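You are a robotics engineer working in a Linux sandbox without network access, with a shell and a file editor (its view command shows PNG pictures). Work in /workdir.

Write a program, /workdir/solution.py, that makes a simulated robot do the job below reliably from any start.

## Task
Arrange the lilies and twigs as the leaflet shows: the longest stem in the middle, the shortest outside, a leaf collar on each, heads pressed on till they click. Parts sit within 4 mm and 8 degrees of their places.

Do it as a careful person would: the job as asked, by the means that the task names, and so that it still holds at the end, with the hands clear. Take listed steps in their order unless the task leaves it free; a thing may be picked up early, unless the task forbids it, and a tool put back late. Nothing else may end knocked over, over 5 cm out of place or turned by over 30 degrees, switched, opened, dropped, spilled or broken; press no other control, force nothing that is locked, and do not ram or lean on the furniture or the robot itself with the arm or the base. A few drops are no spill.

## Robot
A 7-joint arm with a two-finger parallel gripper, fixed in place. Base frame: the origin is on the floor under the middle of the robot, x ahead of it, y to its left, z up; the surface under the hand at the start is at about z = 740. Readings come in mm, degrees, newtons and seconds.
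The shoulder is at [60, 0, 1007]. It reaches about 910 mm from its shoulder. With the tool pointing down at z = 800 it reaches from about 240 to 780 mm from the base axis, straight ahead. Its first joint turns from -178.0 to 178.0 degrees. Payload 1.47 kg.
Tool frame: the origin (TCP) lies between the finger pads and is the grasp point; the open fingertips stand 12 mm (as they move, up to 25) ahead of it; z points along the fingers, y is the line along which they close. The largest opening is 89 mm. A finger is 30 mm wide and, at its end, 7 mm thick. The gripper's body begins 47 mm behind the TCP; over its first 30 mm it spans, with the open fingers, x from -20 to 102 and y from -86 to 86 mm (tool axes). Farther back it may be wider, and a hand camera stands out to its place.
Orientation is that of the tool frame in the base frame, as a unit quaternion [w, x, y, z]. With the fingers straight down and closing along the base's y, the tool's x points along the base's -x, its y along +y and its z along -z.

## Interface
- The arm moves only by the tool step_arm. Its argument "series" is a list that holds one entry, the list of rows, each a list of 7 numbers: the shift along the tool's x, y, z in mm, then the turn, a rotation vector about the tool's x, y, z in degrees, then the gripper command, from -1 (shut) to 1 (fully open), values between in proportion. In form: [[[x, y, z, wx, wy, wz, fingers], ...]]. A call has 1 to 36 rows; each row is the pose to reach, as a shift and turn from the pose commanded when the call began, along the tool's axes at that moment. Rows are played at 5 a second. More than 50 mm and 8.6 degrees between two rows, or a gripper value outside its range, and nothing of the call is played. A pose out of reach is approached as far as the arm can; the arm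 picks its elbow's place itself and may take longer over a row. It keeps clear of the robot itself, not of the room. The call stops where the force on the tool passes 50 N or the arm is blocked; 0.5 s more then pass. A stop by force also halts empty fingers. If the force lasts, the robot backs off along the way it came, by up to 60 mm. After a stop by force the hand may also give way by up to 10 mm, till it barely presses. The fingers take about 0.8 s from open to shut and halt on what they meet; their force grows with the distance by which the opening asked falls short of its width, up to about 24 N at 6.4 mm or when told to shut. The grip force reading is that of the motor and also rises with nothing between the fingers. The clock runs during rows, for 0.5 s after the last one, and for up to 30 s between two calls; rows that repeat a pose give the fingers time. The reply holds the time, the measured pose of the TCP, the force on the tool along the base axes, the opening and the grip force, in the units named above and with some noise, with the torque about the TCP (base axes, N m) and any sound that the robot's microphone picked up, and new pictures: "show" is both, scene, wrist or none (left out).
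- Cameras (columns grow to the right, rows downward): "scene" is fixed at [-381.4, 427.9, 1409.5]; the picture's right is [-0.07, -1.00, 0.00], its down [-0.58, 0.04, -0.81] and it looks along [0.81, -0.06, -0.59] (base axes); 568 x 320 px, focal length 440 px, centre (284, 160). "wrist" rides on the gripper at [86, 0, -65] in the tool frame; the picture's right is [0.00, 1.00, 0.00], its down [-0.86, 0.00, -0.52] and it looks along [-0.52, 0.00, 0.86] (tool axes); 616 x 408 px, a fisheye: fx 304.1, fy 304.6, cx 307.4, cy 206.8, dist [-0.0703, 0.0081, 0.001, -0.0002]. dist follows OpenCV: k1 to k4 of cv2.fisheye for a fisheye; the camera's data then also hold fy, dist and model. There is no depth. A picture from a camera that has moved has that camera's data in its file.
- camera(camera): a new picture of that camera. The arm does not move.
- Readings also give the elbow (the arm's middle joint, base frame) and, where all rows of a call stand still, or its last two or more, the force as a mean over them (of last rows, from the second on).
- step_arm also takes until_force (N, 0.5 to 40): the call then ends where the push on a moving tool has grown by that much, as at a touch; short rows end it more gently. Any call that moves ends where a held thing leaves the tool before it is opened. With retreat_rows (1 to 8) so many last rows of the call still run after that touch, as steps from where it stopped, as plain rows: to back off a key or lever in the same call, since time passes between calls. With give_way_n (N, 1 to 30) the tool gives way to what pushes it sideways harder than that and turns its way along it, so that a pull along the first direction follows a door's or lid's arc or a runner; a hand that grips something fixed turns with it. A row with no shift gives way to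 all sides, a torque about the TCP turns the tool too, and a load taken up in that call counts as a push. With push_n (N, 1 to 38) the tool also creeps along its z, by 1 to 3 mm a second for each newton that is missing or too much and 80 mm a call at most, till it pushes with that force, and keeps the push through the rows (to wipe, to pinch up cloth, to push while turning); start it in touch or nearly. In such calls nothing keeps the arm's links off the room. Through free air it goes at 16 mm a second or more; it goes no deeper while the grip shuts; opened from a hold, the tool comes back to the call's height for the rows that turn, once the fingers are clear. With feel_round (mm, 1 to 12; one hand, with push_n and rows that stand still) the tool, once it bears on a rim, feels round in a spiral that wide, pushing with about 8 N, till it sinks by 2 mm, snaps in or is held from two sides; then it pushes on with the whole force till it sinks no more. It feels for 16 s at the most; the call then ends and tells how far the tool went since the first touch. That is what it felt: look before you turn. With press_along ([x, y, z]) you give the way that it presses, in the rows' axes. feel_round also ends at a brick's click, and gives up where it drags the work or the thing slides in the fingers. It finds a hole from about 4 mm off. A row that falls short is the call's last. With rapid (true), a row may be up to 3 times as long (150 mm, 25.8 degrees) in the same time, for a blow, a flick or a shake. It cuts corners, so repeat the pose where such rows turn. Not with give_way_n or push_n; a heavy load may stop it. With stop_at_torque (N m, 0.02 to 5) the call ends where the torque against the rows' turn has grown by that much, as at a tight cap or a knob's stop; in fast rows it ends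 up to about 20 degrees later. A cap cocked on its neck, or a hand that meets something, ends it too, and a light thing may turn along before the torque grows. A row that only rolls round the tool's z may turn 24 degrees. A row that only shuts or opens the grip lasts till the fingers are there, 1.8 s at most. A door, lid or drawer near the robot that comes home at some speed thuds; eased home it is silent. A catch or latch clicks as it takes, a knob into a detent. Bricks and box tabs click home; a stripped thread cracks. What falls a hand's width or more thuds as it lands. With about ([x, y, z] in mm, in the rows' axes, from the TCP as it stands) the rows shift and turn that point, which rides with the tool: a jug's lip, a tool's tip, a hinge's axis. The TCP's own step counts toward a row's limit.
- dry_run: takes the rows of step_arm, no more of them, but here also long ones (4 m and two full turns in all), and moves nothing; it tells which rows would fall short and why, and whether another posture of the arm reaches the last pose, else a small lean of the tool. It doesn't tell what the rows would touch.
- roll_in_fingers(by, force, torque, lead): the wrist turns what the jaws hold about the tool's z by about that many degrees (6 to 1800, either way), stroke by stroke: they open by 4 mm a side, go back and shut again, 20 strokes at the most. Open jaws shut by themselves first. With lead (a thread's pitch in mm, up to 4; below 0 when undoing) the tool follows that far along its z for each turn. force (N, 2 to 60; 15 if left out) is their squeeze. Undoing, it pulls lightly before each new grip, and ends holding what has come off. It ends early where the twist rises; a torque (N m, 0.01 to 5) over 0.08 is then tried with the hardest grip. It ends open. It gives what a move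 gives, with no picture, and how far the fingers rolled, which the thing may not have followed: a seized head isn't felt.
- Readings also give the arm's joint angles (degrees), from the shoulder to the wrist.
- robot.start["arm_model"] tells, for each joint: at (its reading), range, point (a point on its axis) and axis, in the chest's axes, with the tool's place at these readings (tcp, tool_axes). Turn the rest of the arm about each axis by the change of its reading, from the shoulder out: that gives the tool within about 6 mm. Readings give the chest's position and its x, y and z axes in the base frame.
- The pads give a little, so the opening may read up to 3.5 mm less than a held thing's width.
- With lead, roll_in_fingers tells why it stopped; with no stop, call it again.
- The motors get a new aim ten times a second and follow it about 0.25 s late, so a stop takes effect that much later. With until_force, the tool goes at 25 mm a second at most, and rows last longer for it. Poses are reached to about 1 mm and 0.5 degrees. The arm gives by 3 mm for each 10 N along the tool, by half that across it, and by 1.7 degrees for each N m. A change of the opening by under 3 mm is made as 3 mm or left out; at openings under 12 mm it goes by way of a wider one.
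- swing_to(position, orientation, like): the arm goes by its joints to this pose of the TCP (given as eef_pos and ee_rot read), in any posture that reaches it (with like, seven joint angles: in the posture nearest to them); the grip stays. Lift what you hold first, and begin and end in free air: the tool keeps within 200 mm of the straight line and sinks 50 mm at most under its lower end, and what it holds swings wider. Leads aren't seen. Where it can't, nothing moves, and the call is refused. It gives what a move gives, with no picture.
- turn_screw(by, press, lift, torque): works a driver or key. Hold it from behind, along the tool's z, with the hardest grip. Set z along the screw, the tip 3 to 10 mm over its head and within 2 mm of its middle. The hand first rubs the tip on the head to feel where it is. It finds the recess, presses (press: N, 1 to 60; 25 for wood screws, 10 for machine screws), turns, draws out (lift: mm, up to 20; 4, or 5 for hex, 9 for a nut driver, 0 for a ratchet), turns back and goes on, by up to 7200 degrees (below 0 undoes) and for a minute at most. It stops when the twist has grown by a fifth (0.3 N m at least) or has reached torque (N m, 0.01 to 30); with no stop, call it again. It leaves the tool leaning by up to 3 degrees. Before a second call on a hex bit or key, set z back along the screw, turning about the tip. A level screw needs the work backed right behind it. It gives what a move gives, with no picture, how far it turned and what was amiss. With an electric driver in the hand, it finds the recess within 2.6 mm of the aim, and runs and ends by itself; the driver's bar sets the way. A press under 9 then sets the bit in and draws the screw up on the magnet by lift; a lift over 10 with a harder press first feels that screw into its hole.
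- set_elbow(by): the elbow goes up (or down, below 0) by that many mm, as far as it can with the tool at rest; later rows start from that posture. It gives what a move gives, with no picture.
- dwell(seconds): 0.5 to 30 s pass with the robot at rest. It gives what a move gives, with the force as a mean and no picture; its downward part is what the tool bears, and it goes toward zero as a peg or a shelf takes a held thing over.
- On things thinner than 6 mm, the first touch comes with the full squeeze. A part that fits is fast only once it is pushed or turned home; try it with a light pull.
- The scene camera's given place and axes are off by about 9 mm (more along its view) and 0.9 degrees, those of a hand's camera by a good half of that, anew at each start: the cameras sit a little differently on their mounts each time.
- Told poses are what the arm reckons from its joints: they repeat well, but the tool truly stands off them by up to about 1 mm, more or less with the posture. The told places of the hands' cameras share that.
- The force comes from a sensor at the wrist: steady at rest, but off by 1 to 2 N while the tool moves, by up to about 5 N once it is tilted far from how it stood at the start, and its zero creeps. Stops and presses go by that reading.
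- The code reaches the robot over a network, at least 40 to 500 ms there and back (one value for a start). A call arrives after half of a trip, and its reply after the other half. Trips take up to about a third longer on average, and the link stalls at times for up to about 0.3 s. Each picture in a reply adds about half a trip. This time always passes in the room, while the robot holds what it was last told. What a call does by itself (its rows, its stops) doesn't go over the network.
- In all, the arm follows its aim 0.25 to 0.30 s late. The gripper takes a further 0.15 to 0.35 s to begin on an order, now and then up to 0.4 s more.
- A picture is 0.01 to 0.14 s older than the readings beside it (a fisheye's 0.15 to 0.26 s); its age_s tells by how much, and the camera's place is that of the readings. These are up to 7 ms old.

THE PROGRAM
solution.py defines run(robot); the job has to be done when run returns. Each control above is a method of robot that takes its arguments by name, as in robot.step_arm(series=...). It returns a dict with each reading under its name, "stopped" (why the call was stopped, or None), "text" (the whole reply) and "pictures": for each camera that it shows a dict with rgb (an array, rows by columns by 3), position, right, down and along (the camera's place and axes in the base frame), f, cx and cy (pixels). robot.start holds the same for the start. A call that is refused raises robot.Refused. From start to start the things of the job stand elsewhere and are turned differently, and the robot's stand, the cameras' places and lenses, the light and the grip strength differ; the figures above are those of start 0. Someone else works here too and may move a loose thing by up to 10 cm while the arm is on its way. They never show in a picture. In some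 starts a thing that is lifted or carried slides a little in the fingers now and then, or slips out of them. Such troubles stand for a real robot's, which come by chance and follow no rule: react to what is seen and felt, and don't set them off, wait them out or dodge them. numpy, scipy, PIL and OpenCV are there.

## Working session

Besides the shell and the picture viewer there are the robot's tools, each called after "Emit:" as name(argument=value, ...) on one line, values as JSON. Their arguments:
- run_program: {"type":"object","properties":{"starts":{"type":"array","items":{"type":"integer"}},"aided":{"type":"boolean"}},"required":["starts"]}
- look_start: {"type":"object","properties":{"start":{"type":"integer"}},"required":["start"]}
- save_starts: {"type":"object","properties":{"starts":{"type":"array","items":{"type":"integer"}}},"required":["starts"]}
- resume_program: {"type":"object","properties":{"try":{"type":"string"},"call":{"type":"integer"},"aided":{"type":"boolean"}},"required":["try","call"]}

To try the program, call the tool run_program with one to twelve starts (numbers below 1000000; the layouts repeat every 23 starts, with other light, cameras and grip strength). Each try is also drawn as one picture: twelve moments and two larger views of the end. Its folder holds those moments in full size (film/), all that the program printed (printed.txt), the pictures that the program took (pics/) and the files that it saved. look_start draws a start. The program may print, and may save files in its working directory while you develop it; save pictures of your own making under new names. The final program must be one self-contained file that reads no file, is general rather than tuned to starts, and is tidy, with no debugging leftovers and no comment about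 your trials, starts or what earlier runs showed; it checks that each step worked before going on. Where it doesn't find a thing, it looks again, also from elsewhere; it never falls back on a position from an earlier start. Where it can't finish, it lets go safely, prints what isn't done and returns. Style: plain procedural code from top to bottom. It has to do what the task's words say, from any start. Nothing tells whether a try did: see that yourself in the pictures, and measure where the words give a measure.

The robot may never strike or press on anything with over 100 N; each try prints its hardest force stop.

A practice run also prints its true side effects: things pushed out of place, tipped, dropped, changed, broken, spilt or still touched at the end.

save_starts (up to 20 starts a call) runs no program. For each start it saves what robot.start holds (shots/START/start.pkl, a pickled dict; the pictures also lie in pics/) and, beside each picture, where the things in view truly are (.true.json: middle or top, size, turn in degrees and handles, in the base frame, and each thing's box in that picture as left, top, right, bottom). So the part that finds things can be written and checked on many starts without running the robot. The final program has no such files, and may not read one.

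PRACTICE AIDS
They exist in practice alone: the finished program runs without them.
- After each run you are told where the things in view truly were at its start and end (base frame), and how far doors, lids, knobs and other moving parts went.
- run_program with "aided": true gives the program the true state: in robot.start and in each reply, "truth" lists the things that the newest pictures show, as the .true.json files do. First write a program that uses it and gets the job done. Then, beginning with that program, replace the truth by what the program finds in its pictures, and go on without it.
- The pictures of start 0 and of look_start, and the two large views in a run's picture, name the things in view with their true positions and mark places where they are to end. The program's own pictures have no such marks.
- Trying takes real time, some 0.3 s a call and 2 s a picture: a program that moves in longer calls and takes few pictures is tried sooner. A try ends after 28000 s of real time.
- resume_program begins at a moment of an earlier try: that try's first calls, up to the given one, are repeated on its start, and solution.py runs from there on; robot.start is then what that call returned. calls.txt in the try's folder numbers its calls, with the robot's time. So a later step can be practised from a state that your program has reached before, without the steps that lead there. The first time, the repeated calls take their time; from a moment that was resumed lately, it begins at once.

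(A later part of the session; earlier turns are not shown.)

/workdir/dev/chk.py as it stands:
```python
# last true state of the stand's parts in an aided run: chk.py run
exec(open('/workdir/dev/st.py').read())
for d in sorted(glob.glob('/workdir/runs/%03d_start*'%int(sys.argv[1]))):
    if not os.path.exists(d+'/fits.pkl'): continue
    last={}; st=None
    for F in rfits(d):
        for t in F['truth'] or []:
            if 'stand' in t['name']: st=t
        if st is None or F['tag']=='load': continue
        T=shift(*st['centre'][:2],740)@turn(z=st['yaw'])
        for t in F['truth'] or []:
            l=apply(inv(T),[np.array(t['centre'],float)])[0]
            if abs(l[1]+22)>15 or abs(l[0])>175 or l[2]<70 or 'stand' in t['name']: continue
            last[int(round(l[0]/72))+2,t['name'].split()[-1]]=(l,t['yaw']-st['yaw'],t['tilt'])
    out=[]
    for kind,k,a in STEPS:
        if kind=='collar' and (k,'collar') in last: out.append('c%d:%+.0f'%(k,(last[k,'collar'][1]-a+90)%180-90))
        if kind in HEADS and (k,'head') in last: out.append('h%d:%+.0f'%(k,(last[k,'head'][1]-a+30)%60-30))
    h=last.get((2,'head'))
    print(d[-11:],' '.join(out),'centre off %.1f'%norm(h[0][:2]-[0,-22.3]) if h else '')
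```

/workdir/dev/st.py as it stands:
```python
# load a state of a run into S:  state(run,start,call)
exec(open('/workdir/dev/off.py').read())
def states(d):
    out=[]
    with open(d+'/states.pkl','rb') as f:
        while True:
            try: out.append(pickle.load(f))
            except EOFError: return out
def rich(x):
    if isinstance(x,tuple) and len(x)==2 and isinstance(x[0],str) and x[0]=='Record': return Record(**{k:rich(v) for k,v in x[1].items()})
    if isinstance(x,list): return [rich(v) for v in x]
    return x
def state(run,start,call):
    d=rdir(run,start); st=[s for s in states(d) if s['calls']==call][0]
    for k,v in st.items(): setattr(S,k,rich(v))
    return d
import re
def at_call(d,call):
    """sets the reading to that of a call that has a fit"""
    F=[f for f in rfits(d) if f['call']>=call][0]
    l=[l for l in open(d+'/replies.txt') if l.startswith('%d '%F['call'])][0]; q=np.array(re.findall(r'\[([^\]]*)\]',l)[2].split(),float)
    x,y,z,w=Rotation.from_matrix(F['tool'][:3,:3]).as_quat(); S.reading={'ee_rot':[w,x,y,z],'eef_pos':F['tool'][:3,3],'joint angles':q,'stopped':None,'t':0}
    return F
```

Emit:
run_program(starts=[29,42,33,39,40,38], aided=true)

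```text
start 29: the program ran to its end; ended at 1692 s after 588 calls; force stops 0; side effects: none; picture: runs/027_start29/film.png
truly, at the start (base frame, mm): wooden flower stand middle [445.0, 390.0, 773.0], turned -41.0 degrees; short green stem middle [86.0, 549.0, 796.0], turned -54.0 degrees; green leaf collar middle [308.0, 327.0, 755.0], turned 114.0 degrees; medium green stem middle [134.0, 585.0, 808.0], turned -54.0 degrees; green leaf collar middle [537.0, 181.0, 767.0], turned -148.0 degrees; long green stem middle [169.0, 536.0, 821.0], turned -54.0 degrees; green leaf collar middle [562.0, 425.0, 755.0], turned 143.0 degrees; medium green stem middle [157.0, 453.0, 808.0], turned -54.0 degrees; green leaf collar middle [414.0, 143.0, 755.0], turned 2.0 degrees; short green stem middle [121.0, 501.0, 796.0], turned -54.0 degrees; green leaf collar middle [802.0, 278.0, 755.0], turned -151.0 degrees; brown willow twig middle [205.0, 616.0, 852.0], turned -54.0 degrees; brown willow twig middle [259.0, 544.0, 852.0], turned -54.0 degrees; brown willow twig middle [269.0, 663.0, 852.0], turned -54.0 degrees; brown willow twig middle [323.0, 591.0, 852.0], turned -54.0 degrees; white lily head middle [579.0, 81.0, 767.0], turned 44.0 degrees
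truly, at the end (base frame, mm): wooden flower stand middle [445.0, 390.0, 773.0], turned -41.0 degrees; green leaf collar middle [323.0, 467.0, 840.0], turned -163.0 degrees; green leaf collar middle [431.0, 373.0, 891.0], turned -141.0 degrees; long green stem middle [430.0, 373.0, 853.0], turned -79.0 degrees; green leaf collar middle [374.0, 424.0, 866.0], turned 74.0 degrees; green leaf collar middle [487.0, 324.0, 866.0], turned -152.0 degrees; brown willow twig middle [443.0, 451.0, 883.0], turned -168.0 degrees; brown willow twig middle [505.0, 396.0, 883.0], turned -133.0 degrees; brown willow twig middle [563.0, 346.0, 882.0], turned -53.0 degrees; brown willow twig middle [386.0, 500.0, 882.0], turned -55.0 degrees; white lily head middle [315.0, 475.0, 895.0], turned 77.0 degrees; yellow lily head middle [493.0, 320.0, 921.0], turned -160.0 degrees; white lily head middle [430.0, 373.0, 947.0], turned 145.0 degrees; yellow lily head middle [368.0, 428.0, 921.0], turned 78.0 degrees; white lily head middle [546.0, 271.0, 895.0], turned -162.0 degrees; lily leaflet middle [561.0, 614.0, 873.0], turned -43.0 degrees
All twigs, stems, collars and heads are in place.

start 42: the program ran to its end; ended at 1610 s after 585 calls; force stops 0; side effects: none; picture: runs/027_start42/film.png
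truly, at the start (base frame, mm): wooden flower stand middle [575.0, -14.0, 773.0], turned -91.0 degrees; short green stem middle [405.0, 349.0, 796.0], turned -88.0 degrees; green leaf collar middle [430.0, -17.0, 755.0], turned -78.0 degrees; medium green stem middle [465.0, 351.0, 808.0], turned -88.0 degrees; green leaf collar middle [675.0, -31.0, 755.0], turned 73.0 degrees; long green stem middle [467.0, 291.0, 821.0], turned -88.0 degrees; green leaf collar middle [663.0, -464.0, 755.0], turned -34.0 degrees; medium green stem middle [410.0, 229.0, 808.0], turned -88.0 degrees; green leaf collar middle [513.0, -506.0, 755.0], turned -177.0 degrees; short green stem middle [407.0, 289.0, 796.0], turned -88.0 degrees; green leaf collar middle [342.0, -243.0, 755.0], turned 125.0 degrees; brown willow twig middle [542.0, 337.0, 852.0], turned -88.0 degrees; brown willow twig middle [545.0, 247.0, 852.0], turned -88.0 degrees; brown willow twig middle [621.0, 340.0, 852.0], turned -88.0 degrees; brown willow twig middle [625.0, 250.0, 852.0], turned -88.0 degrees; white lily head middle [391.0, -76.0, 755.0], turned 170.0 degrees
truly, at the end (base frame, mm): wooden flower stand middle [575.0, -14.0, 773.0], turned -91.0 degrees; green leaf collar middle [552.0, -90.0, 866.0], turned 153.0 degrees; green leaf collar middle [554.0, 128.0, 840.0], turned 145.0 degrees; long green stem middle [553.0, -14.0, 853.0], turned -111.0 degrees; green leaf collar middle [554.0, 62.0, 866.0], turned -155.0 degrees; medium green stem middle [552.0, -86.0, 840.0], turned -122.0 degrees; green leaf collar middle [553.0, -14.0, 891.0], turned 170.0 degrees; green leaf collar middle [551.0, -156.0, 840.0], turned 35.0 degrees; brown willow twig middle [619.0, -54.0, 883.0],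 turned -46.0 degrees; brown willow twig middle [620.0, 25.0, 883.0], turned -44.0 degrees; brown willow twig middle [618.0, -131.0, 882.0], turned -62.0 degrees; brown willow twig middle [620.0, 103.0, 882.0], turned -79.0 degrees; white lily head middle [551.0, -168.0, 895.0], turned 29.0 degrees; yellow lily head middle [553.0, 69.0, 921.0], turned 148.0 degrees; white lily head middle [554.0, 140.0, 895.0], turned 22.0 degrees; yellow lily head middle [553.0, -96.0, 921.0], turned 92.0 degrees
All twigs, stems, collars and heads are in place.

start 33: the program ran to its end; ended at 1546 s after 545 calls; force stops 0; side effects: none; picture: runs/027_start33/film.png
truly, at the start (base frame, mm): wooden flower stand middle [449.0, 233.0, 773.0], turned 167.0 degrees; short green stem middle [421.0, 576.0, 796.0], turned -104.0 degrees; green leaf collar middle [526.0, -145.0, 767.0], turned 119.0 degrees; medium green stem middle [479.0, 562.0, 808.0], turned -104.0 degrees; green leaf collar middle [611.0, 86.0, 755.0], turned -145.0 degrees; long green stem middle [465.0, 504.0, 821.0], turned -104.0 degrees; green leaf collar middle [529.0, -29.0, 767.0], turned -105.0 degrees; medium green stem middle [392.0, 460.0, 808.0], turned -104.0 degrees; green leaf collar middle [441.0, -1.0, 767.0], turned -125.0 degrees; short green stem middle [407.0, 518.0, 796.0], turned -104.0 degrees; green leaf collar middle [468.0, 111.0, 755.0], turned -14.0 degrees; brown willow twig middle [549.0, 528.0, 852.0], turned -104.0 degrees; brown willow twig middle [528.0, 441.0, 852.0], turned -104.0 degrees; brown willow twig middle [626.0, 510.0, 852.0], turned -104.0 degrees; brown willow twig middle [605.0, 422.0, 852.0], turned -104.0 degrees; white lily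 head middle [526.0, -272.0, 756.0], turned 128.0 degrees
truly, at the end (base frame, mm): wooden flower stand middle [449.0, 233.0, 773.0], turned 167.0 degrees; short green stem middle [589.0, 224.0, 827.0], turned -114.0 degrees; green leaf collar middle [315.0, 287.0, 840.0], turned -71.0 degrees; medium green stem middle [384.0, 272.0, 840.0], turned 125.0 degrees; green leaf collar middle [592.0, 223.0, 840.0], turned -138.0 degrees; long green stem middle [454.0, 255.0, 853.0], turned -86.0 degrees; green leaf collar middle [528.0, 238.0, 866.0], turned -79.0 degrees; medium green stem middle [524.0, 239.0, 840.0], turned -115.0 degrees; green leaf collar middle [381.0, 273.0, 866.0], turned -128.0 degrees; green leaf collar middle [453.0, 255.0, 891.0], turned 67.0 degrees; brown willow twig middle [477.0, 181.0, 883.0], turned 169.0 degrees; brown willow twig middle [553.0, 164.0, 882.0], turned 162.0 degrees; brown willow twig middle [325.0, 217.0, 882.0], turned 168.0 degrees; brown willow twig middle [399.0, 200.0, 883.0], turned -7.0 degrees; white lily head middle [305.0, 291.0, 895.0], turned 48.0 degrees; yellow lily head middle [534.0, 237.0, 921.0], turned 169.0 degrees
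All twigs, stems, collars and heads are in place.

start 39: the program ran to its end; ended at 1493 s after 592 calls; force stops 0; side effects: none; picture: runs/027_start39/film.png
truly, at the start (base frame, mm): wooden flower stand middle [421.0, 399.0, 773.0], turned 142.0 degrees; short green stem middle [104.0, 561.0, 796.0], turned -41.0 degrees; green leaf collar middle [480.0, 111.0, 755.0], turned -97.0 degrees; medium green stem middle [143.0, 607.0, 808.0], turned -41.0 degrees; green leaf collar middle [309.0, 199.0, 755.0], turned 108.0 degrees; long green stem middle [188.0, 567.0, 821.0], turned -41.0 degrees; green leaf collar middle [590.0, 154.0, 767.0], turned 116.0 degrees; medium green stem middle [194.0, 483.0, 808.0], turned -41.0 degrees; green leaf collar middle [355.0, 281.0, 755.0], turned 63.0 degrees; short green stem middle [149.0, 522.0, 796.0], turned -41.0 degrees; green leaf collar middle [614.0, 402.0, 755.0], turned 126.0 degrees; brown willow twig middle [205.0, 653.0, 852.0], turned -41.0 degrees; brown willow twig middle [274.0, 594.0, 852.0], turned -41.0 degrees; brown willow twig middle [258.0, 713.0, 852.0], turned -41.0 degrees; brown willow twig middle [326.0, 654.0, 852.0], turned -41.0 degrees; white lily head middle [583.0, -116.0, 754.0], turned 31.0 degrees
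truly, at the end (base frame, mm): wooden flower stand middle [421.0, 399.0, 773.0], turned 142.0 degrees; green leaf collar middle [547.0, 328.0, 840.0], turned 17.0 degrees; medium green stem middle [379.0, 461.0, 840.0], turned -65.0 degrees; green leaf collar middle [432.0, 413.0, 891.0], turned 40.0 degrees; long green stem middle [434.0, 414.0, 853.0], turned -65.0 degrees; green leaf collar middle [323.0, 504.0, 840.0], turned -92.0 degrees; medium green stem middle [492.0, 373.0, 840.0], turned -79.0 degrees; green leaf collar middle [375.0, 463.0, 866.0], turned 26.0 degrees; short green stem middle [544.0, 331.0, 827.0], turned -80.0 degrees; green leaf collar middle [495.0, 371.0, 866.0], turned 76.0 degrees; brown willow twig middle [424.0, 339.0, 883.0], turned -5.0 degrees; brown willow twig middle [486.0, 292.0, 882.0], turned -19.0 degrees; brown willow twig middle [302.0, 437.0, 882.0], turned -178.0 degrees; brown willow twig middle [362.0, 389.0, 883.0], turned 180.0 degrees; white lily head middle [-54.0, 629.0, 756.0], turned 44.0 degrees; yellow lily head middle [370.0, 467.0, 921.0], turned -158.0 degrees
Giving up: the white head cannot be put down as it is held.
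Not done: the white head at socket 3.

start 40: the program ran to its end; ended at 628 s after 206 calls; force stops 0; side effects: none; picture: runs/027_start40/film.png
truly, at the start (base frame, mm): wooden flower stand middle [366.0, 523.0, 773.0], turned 146.0 degrees; short green stem middle [10.0, 654.0, 796.0], turned -44.0 degrees; green leaf collar middle [501.0, 300.0, 767.0], turned 1.0 degrees; medium green stem middle [52.0, 697.0, 808.0], turned -44.0 degrees; green leaf collar middle [692.0, 290.0, 755.0], turned 120.0 degrees; long green stem middle [95.0, 655.0, 821.0], turned -44.0 degrees; green leaf collar middle [180.0, 356.0, 755.0], turned 138.0 degrees; medium green stem middle [95.0, 570.0, 808.0], turned -44.0 degrees; green leaf collar middle [562.0, 179.0, 767.0], turned -136.0 degrees; short green stem middle [53.0, 612.0, 796.0], turned -44.0 degrees; green leaf collar middle [347.0, 379.0, 755.0], turned 122.0 degrees; brown willow twig middle [117.0, 740.0, 852.0], turned -44.0 degrees; brown willow twig middle [181.0, 677.0, 852.0], turned -44.0 degrees; brown willow twig middle [173.0, 796.0, 852.0], turned -44.0 degrees; brown willow twig middle [237.0, 733.0, 852.0], turned -44.0 degrees; white lily head middle [427.0, 174.0, 767.0], turned -179.0 degrees
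truly, at the end (base frame, mm): wooden flower stand middle [366.0, 523.0, 773.0], turned 146.0 degrees; short green stem middle [10.0, 654.0, 796.0], turned -44.0 degrees; medium green stem middle [52.0, 697.0, 808.0], turned -44.0 degrees; green leaf collar middle [692.0, 290.0, 755.0], turned 120.0 degrees; long green stem middle [95.0, 655.0, 821.0], turned -44.0 degrees; green leaf collar middle [180.0, 356.0, 755.0], turned 138.0 degrees; medium green stem middle [95.0, 570.0, 808.0], turned -44.0 degrees; short green stem middle [53.0, 612.0, 796.0], turned -44.0 degrees; green leaf collar middle [347.0, 379.0, 755.0], turned 122.0 degrees; brown willow twig middle [308.0, 509.0, 883.0], turned -11.0 degrees; brown willow twig middle [292.0, 819.0, 765.0], turned 3.0 degrees; brown willow twig middle [439.0, 422.0, 882.0], turned -48.0 degrees; white lily head middle [645.0, 19.0, 755.0], turned 117.0 degrees; yellow lily head middle [658.0, 170.0, 764.0], turned 4.0 degrees; white lily head middle [577.0, 420.0, 755.0], turned 70.0 degrees; stem block middle [126.0, 687.0, 759.0], turned -44.0 degrees
Giving up: the twig has been moved.
Not done: the twig at socket 9.
Not done: the long stem at socket 3.
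Not done: the medium stem at socket 2.
Not done: the medium stem at socket 4.
Not done: the short stem at socket 1.
Not done: the short stem at socket 5.
Not done: the leaf collar at socket 1.
Not done: the leaf collar at socket 5.
Not done: the leaf collar at socket 2.
Not done: the leaf collar at socket 4.
Not done: the leaf collar at socket 3.
Not done: the white head at socket 1.
Not done: the white head at socket 5.
Not done: the yellow head at socket 2.
Not done: the yellow head at socket 4.
Not done: the white head at socket 3.

start 38: the program ran to its end; ended at 1387 s after 555 calls; force stops 0; side effects: none; picture: runs/027_start38/film.png
truly, at the start (base frame, mm): wooden flower stand middle [386.0, -147.0, 773.0], turned -147.0 degrees; short green stem middle [258.0, 174.0, 796.0], turned -87.0 degrees; green leaf collar middle [480.0, -656.0, 755.0], turned 79.0 degrees; medium green stem middle [318.0, 176.0, 808.0], turned -87.0 degrees; green leaf collar middle [345.0, -387.0, 767.0], turned 11.0 degrees; long green stem middle [321.0, 116.0, 821.0], turned -87.0 degrees; green leaf collar middle [512.0, -480.0, 767.0], turned 177.0 degrees; medium green stem middle [263.0, 54.0, 808.0], turned -87.0 degrees; green leaf collar middle [463.0, -341.0, 767.0], turned 161.0 degrees; short green stem middle [261.0, 114.0, 796.0], turned -87.0 degrees; green leaf collar middle [353.0, -587.0, 755.0], turned 88.0 degrees; brown willow twig middle [395.0, 163.0, 852.0], turned -87.0 degrees; brown willow twig middle [399.0, 73.0, 852.0], turned -87.0 degrees; brown willow twig middle [474.0, 166.0, 852.0], turned -87.0 degrees; brown willow twig middle [478.0, 76.0, 852.0], turned -87.0 degrees; white lily head middle [255.0,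 -479.0, 762.0], turned -137.0 degrees
truly, at the end (base frame, mm): wooden flower stand middle [386.0, -147.0, 773.0], turned -147.0 degrees; short green stem middle [490.0, -53.0, 827.0], turned -53.0 degrees; green leaf collar middle [311.0, -170.0, 866.0], turned -82.0 degrees; medium green stem middle [434.0, -89.0, 840.0], turned -53.0 degrees; green leaf collar middle [437.0, -87.0, 866.0], turned 150.0 degrees; long green stem middle [374.0, -128.0, 853.0], turned -177.0 degrees; green leaf collar middle [254.0, -206.0, 840.0], turned -23.0 degrees; medium green stem middle [313.0, -168.0, 840.0], turned -115.0 degrees; green leaf collar middle [492.0, -51.0, 840.0], turned -91.0 degrees; green leaf collar middle [374.0, -128.0, 891.0], turned -68.0 degrees; brown willow twig middle [377.0, -206.0, 883.0], turned -88.0 degrees; brown willow twig middle [311.0, -247.0, 882.0], turned -98.0 degrees; brown willow twig middle [445.0, -161.0, 883.0], turned -53.0 degrees; brown willow twig middle [508.0, -120.0, 882.0], turned -57.0 degrees; white lily head middle [503.0, -45.0, 895.0], turned -34.0 degrees; yellow lily head middle [442.0, -83.0, 921.0], turned -85.0 degrees
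All twigs, stems, collars and heads are in place.
```

```bash
cd /workdir && ./sm 27 39; ./sm 27 40; python dev/chk.py 27
```

```text
world call 30 t 88.0 mount [6.
s0 #30  g83.6
s14 #403  !the white head cannot be taken as it lies 
s17 #500  g56.0
s18 #552  f f f f f g50.0 U !the white head cannot be put down as it is held 
s18 #570  !the white head cannot be put down as it is held 
s18 #571  !the white head cannot be put down as it is held 
s18 #572  !the white head cannot be put down as it is held 
s18 #573  !the white head cannot be put down as it is held 
s18 #574  !the white head cannot be put down as it is held 
s18 #575  !the white head cannot be put down as it is held 
s18 #576  !the white head cannot be put down as it is held 
s18 #577  !the white head cannot be put down as it is held 
s18 #578  !the white head cannot be put down as it is held 
s18 #579  !the white head cannot be put down as it is held 
s18 #580  !the white head cannot be put down as it is held 
s18 #581  !the white head cannot be put down as it is held 
s18 #582  !the white head cannot be put down as it is held 
world call 30 t 90.4 mount [1.
s0 #30  f g6.7 e
s3 #99  g6.7 e !a twig is not in its place 
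s3 #130  f f f f f f f f f f f f f f g7.7 e [155 stopped in row 11: the arm was blocked (arm near the robot's body); the commanded pose]
s3 #155  GONE-twig f f !the twig has been moved 
s3 #159  GONE-twig f f f f f f f f f f f !the twig has been moved 
s3 #163  f f f f f f !no twig can be taken as it lies 
s3 #167  f f f f f f f f !no twig can be taken as it lies 
s3 #171  f f f f f f f !no twig can be taken as it lies 
s3 #175  f f f f f f f f !no twig can be taken as it lies 
s3 #179  f f f f f f f !no twig can be taken as it lies 
s3 #183  f f f f f f f f !no twig can be taken as it lies 
s3 #187  f f f f f f !no twig can be taken as it lies 
s3 #191  f f f f f !no twig can be taken as it lies 
s3 #195  f f f f f f f f !no twig can be taken as it lies 
s3 #199  f f f f GONE-twig f f f !the twig has been moved 
027_start29 c0:+3 c4:-1 c1:+0 c3:+4 c2:+0 h0:-2 
027_start33 c0:+0 c4:-3 c1:-1 c3:+0 c2:+0 h4:+1 
027_start38 c0:+1 c4:-1 c1:+2 c3:+0 c2:-1 h0:-7 h1:+2 h2:+1 centre off 0.7
027_start39 c0:+0 c4:+1 c1:-1 c3:-1 c2:-2 
027_start40  
027_start42 c0:+1 c4:+1 c1:+1 c3:-1 c2:+1 h4:+0 
```

```bash
cd /workdir && ls; wc -l src/*; cat src/p7*
```

```text
build.py
dev
lg
mont.py
pics
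runs
shots
sm
solution.py
src
src_v1
src_v2
src_v3
src_v4
start0
tab.py
v
   277 src/p1.py
   288 src/p2.py
   216 src/p3.py
   321 src/p4.py
   419 src/p5.py
   373 src/p6.py
   542 src/p7.py
  2436 total


# ---------------------------------------------------------------- taking a part

# How unsure a part's seat in the fingers is, when it is snug and when it has slid.
IN_HAND_SPREADS = {"twig": ((1, 0.5, 0.7, 1.5, 0.7, 5), (3, 0.7, 5, 2.5, 5, 20)),
                   "stem": ((0.7, 0.3, 0.7, 0.4, 0.7, 0), (2, 0.4, 5, 0.7, 5, 0)),
                   "collar": ((0.8, 0.3, 0.5, 0.7, 1.2, 2), (4, 0.5, 3, 4, 10, 8)),
                   "head": ((1, 0.5, 1, 1.5, 2, 3), (4, 0.7, 4, 3, 10, 6))}


def see_part(part, views, spread):
    """Measures a loose part afresh; one that fits badly may have been turned over or aside."""
    others = all_but(part)
    clear = unconfused(views, part)
    if match(shape_at(part.kind, part.pose), part.pose, clear)[1] < 0.5:
        clear = views
    pose, score = refit(part.kind, part.pose, clear, spread, 2 * spread)
    log_fit('part', part.kind, part.pose, pose, score, clear)  #D
    if score < GOOD_MATCH[part.kind] + 0.15 and part.step is None:
        known, S.parts = S.parts, others[:]
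        find_parts(views, middle_of(part), 50)
        for found in S.parts[len(others):]:
            if found.kind == part.kind and found.score > score + 0.08:
                pose, score = found.pose, found.score
                log_fit('anew', part.kind, part.pose, pose, score, clear)  #D
        S.parts = known
    latest, seen = match(shape_at(part.kind, pose), pose, clear[-1:])
    if score < FAIR_MATCH or seen > 0.25 and latest < POOR_MATCH:
        lose(part)
        raise Trouble(f"the {NAMES[part.kind]} is not where it was")
    part.pose = pose


def approach(part, grasp, places):
    """Brings the open fingers near the part, looking at it on the way; gives the grasp to use."""
    if not 15 < S.order < 35:
        ready_fingers(25)
    views = []
    for attempt in range(4):
        travel(grasp.tool @ shift(z=-70), grasp.joints)
        if views:
            set_fingers(grasp.opening)
            views = views[:2] + [look(grasp.tool @ shift(z=-42))]
            see_part(part, views, 1)
        else:
            views = look_twice(grasp.tool @ shift(z=-70))
            check_fixtures(views)
            review(views, middle_of(part))
            if part not in S.parts:
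                raise Trouble(f"the {NAMES[part.kind]} has been moved")
            see_part(part, views, 3)
        before, grasp = grasp, plan_grasp(part, places, grasp)
        if grasp is None:
            raise Trouble(f"the {NAMES[part.kind]} cannot be taken as it lies")
        distance, angle = apart(before.tool, grasp.tool)
        if len(views) == 3 and distance < 8 and angle < 12 and grasp.width == before.width:
            return grasp
        if angle > 60 and attempt < 2:
            views = []
    travel(grasp.tool @ shift(z=-70), grasp.joints)
    set_fingers(grasp.opening)
    return grasp


def grip(part, grasp, places):
    """Closes the fingers on a part, with a grasp that lets it be put at one of the places."""
    part.failures += 1
    grasp = approach(part, grasp, places)
    part.tried.append(grasp.style)
    go(grasp.tool @ shift(z=-36))
    feel_toward(grasp.tool, 5)
    if apart(tool_pose(), grasp.tool)[0] > 4:
        raise Trouble(f"the fingers met something on their way to the {NAMES[part.kind]}")
    set_fingers(0)
    log('gap', S.gap, grasp.width, vec6(inv(grasp.tool) @ tool_pose()))  #D
    slack = 2.5 + 0.08 * grasp.width
    if not -slack < S.gap - grasp.width < (1.3 if part.kind == "collar" and places.direct else slack):
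        set_fingers(grasp.opening)
        raise Trouble(f"the fingers did not close on the {NAMES[part.kind]} as planned")
    S.parts.remove(part)
    short = (inv(tool_pose()) @ grasp.tool)[:3, 3] * [1, 0, 1]
    S.load = Record(kind=part.kind, part=part, grasp=grasp, failures=0,
                    in_hand=pose_of(short) @ grasp.in_hand)


def take(part, grasp, places):
    """Grips a part and lifts it clear."""
    grip(part, grasp, places)
    way = part.pose[:3, 2] if part.pose[2, 2] > 0.9 else UP
    height = 75 if over_fixture("stand", part.pose[None, :3, 3])[0] else 55
    if not feel_toward(pose_of(height * way) @ tool_pose(), 8, 5):
        raise Trouble(f"the {NAMES[part.kind]} caught on something")


def see_load(views):
    """Measures how the part sits in the fingers, from what these views have in common."""
    shape, before, pivot = SHAPES[S.load.kind], S.load.in_hand, S.load.grasp.pivot
    still = [Record(lens=views[0].lens, told=S.camera, maps=np.min([v.maps for v in views], 0),
                    known=np.min([v.known for v in views], 0))]
    snug, slid = IN_HAND_SPREADS[SORTS[S.load.kind]]
    poses = [fit(shape, before, still, snug, pivot=pivot, trust=0.004),
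             fit(shape, fit(shape, before, still, slid, band=3, pivot=pivot, trust=0.004), still,
                 snug, pivot=pivot, trust=0.002)]
    scores = [match(shape, pose, still)[0] for pose in poses]
    S.load.in_hand = poses[int(scores[1] > scores[0] + 0.05)]
    log_fit('load', S.load.kind, before, S.load.in_hand, scores, views)  #D


# ---------------------------------------------------------------- checking what is in place

def parts_in(socket):
    return [part for part in S.parts if part.step is not None and STEPS[part.step][1] == socket]


def see_stand(views):
    """Measures the stand afresh by its sockets, if enough of them show well."""
    shape, before = SHAPES["sockets"], S.fixtures["stand"]
    poses = [fit(shape, pose, views, (1.2, 1.2, 0, 0, 0, 0.3), 10, trust=0.003)
             for pose in (before, fit(shape, before, views, (5, 5, 0, 0, 0, 1.5), 8, band=3))]
    scores, seen = np.transpose([match(shape, pose, views) for pose in poses])
    best = int(scores[1] > scores[0] + 0.05)
    if scores[best] > 0.16 and seen.min() * len(views) > 0.8:
        S.fixtures["stand"] = poses[best]
    log_fit('stand', 'stand', before, S.fixtures["stand"], (*scores, seen.min() * len(views)), views)  #D


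def see_placed(part, views):
    """Measures a part that is in place, which may lean a little in its socket.

    A rod takes along what it carries. Gives how well the part shows, and whether enough of it
    is in view to judge by."""
    kind, socket, _ = STEPS[part.step]
    stand, before, views = S.fixtures["stand"], place_of(part), unconfused(views, part)
    shape, pivot = shape_at(kind, before), shift(z=14 - (inv(place_of(stem_in(socket))) @ before)[2, 3])
    spread = (0.7, 0.7, 0, 1.8, 1.8, 0) if kind in RODS else (1, 1, 2, 1.2, 1.2, 5)
    pose = fit(shape, before, views, spread, pivot=pivot, trust=0.003)
    if kind == "collar" and match(shape, pose, views)[0] < GOOD_MATCH[kind]:
        spin, height = combinations(np.arange(0, 180, 10), np.arange(0, 40, 8))
        other = max(nominal_pose(part.step) @ shift(z=height) @ turn(z=spin),
                    key=lambda trial: np.prod(match(shape, trial, views)))
        other = fit(shape, other, views, spread, pivot=pivot, trust=0.003)
        pose = other if match(shape, other, views)[0] > GOOD_MATCH[kind] else pose
    score, seen = match(shape, pose, views)
    in_view = seen * len(views) > 0.3
    if score > FAIR_MATCH and in_view and pose[:3, 2] @ (stand @ SOCKETS[socket])[:3, 2] > cos(7):
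        carry(parts_in(socket) if kind in RODS else [part], inv(stand) @ pose @ inv(part.pose))
    log_fit('placed%d' % socket, kind, before, pose, (score, seen, *(misfit(part) if kind not in RODS else ())), views)  #D
    return score, in_view


def misfit(part):
    """How much too high a collar or a head sits, and how far it is turned off its direction."""
    error, period = inv(nominal_pose(part.step)) @ place_of(part), 180 if part.kind == "collar" else 60
    return error[2, 3], (bearing(error[:3, 0]) + period / 2) % period - period / 2


def is_askew(part):
    if part.kind != "collar" or part.step is None:
        return False
    height, twist = misfit(part)
    return height > 3.5 or abs(twist) > (6.5 if len(parts_in(STEPS[part.step][1])) > 2 else 4.5)


def confirm(part, views):
    """Makes sure that a part is in its place, in doubt by looks from the sides; else it is lost."""
    score, in_view = see_placed(part, views)
    if score > FAIR_MATCH and in_view and not is_askew(part):
        return
    score, in_view = see_placed(part, look_around(middle_of(part), 230, (-45, 45), tilt=45))
    if score < 0.26 and in_view:
        for gone in parts_in(STEPS[part.step][1]) if part.kind in RODS else [part]:
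            lose(gone)
        raise Trouble(f"a {NAMES[part.kind]} is not in its place")


def inspect():
    """Looks over the whole arrangement; the stems show by what they carry."""
    views = look_around(point_of(S.fixtures["stand"], z=120), 330, (-40, 40), tilt=35)
    check_fixtures(views)
    for part in [part for part in S.parts if part.kind not in STEM_LENGTH]:
        confirm(part, views)


# ---------------------------------------------------------------- putting a part in place

# How far to aim toward the hand and across at first: thin things look a little nearer than they are.
FIRST_OFFSETS = {"twig": (-0.4, 0), "stem": (-0.6, 0), "collar": (-0.6, 0), "head": (-2.1, 0)}


def see_place(step, views):
    """Measures the socket or the stem that is to take the part in the fingers."""
    kind, socket, _ = STEPS[step]
    views = [blank_out(view, [piece for piece, _ in pieces_of(kind, view.tool @ S.load.in_hand)])
             for view in views]
    see_stand(views)
    if kind not in RODS:
        score, in_view = see_placed(stem_in(socket), views)
        if score < 0.26 and in_view:
            confirm(stem_in(socket), [])
            raise Trouble("the stem was hard to see")


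def plan_for_load(places):
    plan = plan_put(S.load, S.load.grasp, S.load.in_hand, places)
    if plan is None:
        S.load.failures += 2
        raise Trouble(f"the {NAMES[S.load.kind]} cannot be put down as it is held")
    return plan


def tool_over(plan, height=0.0):
    """The tool's pose that holds the part this far over its place."""
    return pose_of(height * plan.way) @ plan.pose @ inv(S.load.in_hand)


def height_over(plan):
    return (tool_pose()[:3, 3] - tool_over(plan)[:3, 3]) @ plan.way


def line_up(step):
    """Brings the part just over its place, looking at both on the way; gives the plan."""
    plan = plan_for_load(places_for(step))
    for _ in range(3):
        travel(plan.hover, plan.joints)
        views = look_twice(plan.hover)
        check_fixtures(views)
        see_load(views)
        see_place(step, views)
        before, plan = plan, plan_for_load(places_for(step))
        if apart(before.hover, plan.hover)[1] < 20:
            break
    travel(plan.hover, plan.joints)
    relative = inv(nominal_pose(step)) @ plan.pose
    for _ in range(3):
        near = tool_over(plan, plan.entry + 15)
        views = views[:2] + look_twice(near, 20)
        see_load(views[2:])
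        see_place(step, views)
        plan.pose = nominal_pose(step) @ relative
        if apart(near, tool_over(plan, plan.entry + 15))[0] < 7:
            break
    return plan


def engage(plan):
    """Lowers the part until it has gone in, trying a little aside whenever it meets the rim.

    The trials begin about where the last parts of its sort went in."""
    kind, aim, usual = S.load.kind, plan.pose, S.offsets[SORTS[S.load.kind]]
    across = unit(np.cross(plan.way, tool_pose()[:3, 1]))
    sideways = np.array([across, np.cross(plan.way, across)])
    inside = 8 if kind == "collar" else plan.entry - min(12, 0.45 * plan.entry)
    lattice = np.transpose(combinations(range(-2, 3), range(-2, 3))) @ [[1.6, 0], [0.8, 1.39]]
    for offset in sorted(lattice, key=lambda offset: norm(offset * [1, 1.3] + [0.1, 0]))[:13]:
        plan.pose = pose_of((usual + offset) @ sideways) @ aim
        go(tool_over(plan, plan.entry + 7))
        free = feel_toward(tool_over(plan, -6 if kind in HEADS else -2), 4.5, 2)
        log('engage', usual + offset, free, 'height %.1f of %.1f' % (height_over(plan), plan.entry), S.reading['force'])  #D
        beside = kind in HEADS and free and not S.clicked and height_over(plan) < -4
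        if height_over(plan) < inside and not beside:
            S.offsets[SORTS[kind]] = usual + 0.4 * offset
            return
        go(tool_over(plan, max(plan.entry, height_over(plan)) + 7), 10 if beside else 30)
        if beside:
            break
    raise Trouble(f"the {NAMES[kind]} does not go in")


def press_home(plan):
    """Presses a head on, harder and harder until it clicks, and eases off again."""
    aim = tool_pose()
    for depth in (10, 4, 4, 4, 4):
        if not S.clicked:
            push = pose_of(-depth * plan.way)
            free = feel_toward(push @ tool_pose(), 25, 0.5)
            aim = push @ aim if free else tool_pose()
            log('press', free, S.clicked, 'height %.1f' % height_over(plan), S.reading['force'])  #D
    play(inv(aim) @ tool_pose(), 5)
    if not S.clicked:
        go(tool_over(plan, plan.entry + 25), 10)
        raise Trouble("the head did not click")


def stand_upright(socket):
    """Brings the lily whose head is in the fingers onto the axis of its upright socket."""
    top, stem = point_of(tool_pose() @ S.load.in_hand, z=HEAD_HEIGHT), stem_in(socket)
    aside = (point_of(S.fixtures["stand"] @ SOCKETS[socket]) - top) * [1, 1, 0]
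    log('upright', aside)  #D
    feel_toward(pose_of(aside) @ tool_pose(), 5, 1.5)
    carry(parts_in(socket), SOCKETS[socket] @ turn(z=bearing(stem.pose[:3, 0])) @ inv(stem.pose))


def draw_away(end):
    """Draws the empty hand toward this pose, as far as the arm reaches with ease."""
    way = between(tool_pose(), end, np.linspace(0.5, 1, 6))
    feel_toward(way[np.nonzero(reach_left(way) > 6)[0].max(initial=0)], 6, 5)


def let_go(plan, step=None):
    """Opens the fingers and draws the hand away; gives the part."""
    load, S.load = S.load, None
    part, pose = load.part, tool_pose() @ load.in_hand
    if step is not None:
        spin = bearing((inv(nominal_pose(step)) @ pose)[:3, 0])
        pose = inv(S.fixtures["stand"]) @ nominal_pose(step) @ turn(z=spin)
    part.pose, part.step, part.failures = pose, step, 0
    S.parts.append(part)
    set_fingers(load.grasp.opening)
    here = tool_pose()
    draw_away(here @ shift(z=-65) if plan.along_tool else pose_of(65 * plan.way) @ here)
    return part


def check_placed(part):
    views = look_twice(tool_pose())
    see_stand(views)
    confirm(part, views)


def put(step):
    """Puts the part in the fingers in its place and checks it there."""
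    kind, socket, _ = STEPS[step]
    plan = line_up(step)
    S.clicked = False
    engage(plan)
    if kind in HEADS:
        press_home(plan)
        if SOCKETS[socket][2, 2] > cos(1):
            stand_upright(socket)
    check_placed(let_go(plan, step))


def straighten(collar):
    """Turns a collar to its direction by pushing a leaf, which also lets it slide down."""
    def next_nudge():
        height, twist = misfit(collar)
        plan = plan_nudge(collar, 10 if height > 3.5 and abs(twist) < 4.5 else -twist)
        if plan is None:
            raise Trouble("a leaf collar sits askew and cannot be reached")
        travel(plan.hover, plan.joints)
        return plan

    collar.failures += 1
    ready_fingers(0)
    views = look_twice(next_nudge().hover)
    check_fixtures(views)
    see_stand(views)
    see_placed(collar, views)
    if not is_askew(collar):
        return
    plan = next_nudge()
    if not feel_toward(plan.push[0], 4):
        raise Trouble("the fingers met something on their way to a leaf")
    send(inv(tool_pose()) @ plan.push[1:], until_force=4)
    collar.pose = collar.pose @ turn(z=plan.angle)
    go(plan.off, 10)
    draw_away(plan.off @ shift(z=-55))
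    check_placed(collar)


# ---------------------------------------------------------------- making parts easier to take

def set_aside():
    """Puts the part in the fingers back in the rack, or down on a free spot of the table."""
    plan = plan_for_load(spare_places(S.load.part))
    for _ in range(2):
        travel(plan.hover, plan.joints)
        views = look_twice(plan.hover, 20)
        see_load(views)
        before, plan = plan, plan_for_load(spare_places(S.load.part))
        if apart(before.hover, plan.hover)[0] < 60:
            break
    travel(plan.hover, plan.joints)
    if plan.entry:
        engage(plan)
    else:
        go(tool_over(plan, 10))
        feel_toward(tool_over(plan, -14), 4, 2)
    let_go(plan)


def move_aside(part):
    """Lays a part where it is easy to take; tells whether there was a way to do so."""
    part.pose, step, part.step = place_of(part), part.step, None
    places = spare_places(part)
    grasp = plan_grasp(part, places)
    if grasp is None:
        if step is not None:
            part.pose, part.step = inv(S.fixtures["stand"]) @ part.pose, step
        return False
    take(part, grasp, places)
    set_aside()
    return True


def free_up(parts):
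    """Lays one of these parts better, if need be after moving away what hems it in."""
    for part in parts:
        if move_aside(part):
            return
    for part in parts:
        def distance(other):
            return norm((middle_of(other) - middle_of(part))[:2]) - 40 * (other.kind in RODS)
        near = [other for other in S.parts if other is not part and distance(other) < 100
                and (other.step is None or other.kind == "twig")]
        for other in sorted(near, key=distance):
            if move_aside(other) and move_aside(part):
                return
    lose(parts[0])
    raise Trouble(f"no {NAMES[parts[0].kind]} can be taken as it lies")


def in_the_way(part):
    """Whether a loose part lies on the stand, or would be hard to take once the rods stand there."""
    if part.step is not None or part.failures > 2:
        return False
    if over_fixture("stand", hull_points(part.kind, part.pose)).any():
        return True
    near = over_fixture("stand", middle_of(part)[None], 140)[0]
    if not near or next_step() > 0 or part.kind in RODS or part.tried:
        return False
    known = S.parts
    S.parts = known + rods_in_place()
    cost = min((grasp.cost for grasp in feasible_grasps(part, direct=True)), default=np.inf)
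    S.parts = known
    return cost > 90


# ---------------------------------------------------------------- the job

def fetch(step):
    """Takes a part for this step, or else makes one easier to take."""
    kind, places = STEPS[step][0], places_for(step)
    if not loose_parts(kind):
        search_table(kind)
    options = [(plan_grasp(part, places), part) for part in loose_parts(kind) if part.failures < 3]
    options = [(grasp.cost + 60 * part.failures, grasp, part) for grasp, part in options if grasp]
    if options:
        _, grasp, part = min(options, key=lambda option: option[0])
        take(part, grasp, places)
    else:
        free_up(sorted(loose_parts(kind), key=lambda part: part.failures))


def next_step():
    return min(set(range(len(STEPS) + 1)) - {part.step for part in S.parts})


def askew_collars():
    return [part for part in S.parts if is_askew(part)]


def advance(step):
    """Does the next thing that the job calls for; tells whether all is done."""
    if S.load and (step == len(STEPS) or S.load.kind != STEPS[step][0] or S.load.failures > 2):
        return set_aside()
    if not S.load:
        search_last_seen()
        for collar in askew_collars():
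            if collar.failures < 5:
                return straighten(collar)
        for part in filter(in_the_way, S.parts[:]):
            if move_aside(part):
                return False
        if step == len(STEPS):
            inspect()
            return all(collar.failures >= 5 for collar in askew_collars())
        fetch(step)
    if S.load:
        put(step)
    return False


def work():
    """Goes through the leaflet's steps, beginning a step again whenever it does not work out."""
    tries, setback = np.zeros(len(STEPS) + 1, int), None
    while tries[step := next_step()] < 14:
        tries[step] += 1
        try:
            log_step(step)  #D
            if setback:
                setback = None
                back_away()
            if advance(step):
                log('tries', tries.tolist())  #D
                return
        except (Trouble, S.robot.Refused, ValueError) as trouble:
            log('TROUBLE', trouble, __import__('traceback').format_exc() if isinstance(trouble, ValueError) else '')  #D
            setback = trouble
            if S.load:
                S.load.failures += 1
    raise Trouble(setback or "a step took too many tries")


def let_go_safely():
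    """Puts down whatever is still held and takes the hand up out of the way."""
    for action in (set_aside, put_down_here):
        if S.load:
            with suppress(Trouble, S.robot.Refused):
                back_away()
                action()
    with suppress(Trouble, S.robot.Refused):
        if clearance(tool_pose()[None])[0] < 40:
            look_around(point_of(S.fixtures["stand"], z=120), 400)


def put_down_here():
    feel_toward(shift(z=S.table - tool_pose()[2, 3]) @ tool_pose(), 4, 8)
    let_go(Record(way=UP, along_tool=True))


def report():
    placed = {part.step for part in S.parts}
    for step, (kind, socket, _) in enumerate(STEPS):
        if step not in placed:
            print(f"Not done: the {NAMES[kind]} at socket {socket + 1}.")
    for collar in askew_collars():
        print(f"Not done: the leaf collar at socket {STEPS[collar.step][1] + 1} sits askew.")
    if next_step() == len(STEPS) and not askew_collars():
        print("All twigs, stems, collars and heads are in place.")


def begin(robot):
    S.robot, S.load, S.clicked = robot, None, False
    note(robot.start)
    S.order, S.arm = FULL_GAP, arm_model(robot.start)
    S.camera, S.mount = inv(tool_pose()) @ told_eye(robot.start["pictures"]["wrist"]), np.eye(4)
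    S.table, S.fixtures, S.parts, S.last_seen = 740, {}, [], []
    S.floor, S.offsets = S.table + 280, dict(FIRST_OFFSETS)


def run(robot):
    begin(robot)
    try:
        first_survey()
        work()
    except (Trouble, robot.Refused) as trouble:
        print(f"Giving up: {trouble}.")
    if "stand" in S.fixtures:
        let_go_safely()
    report()
```

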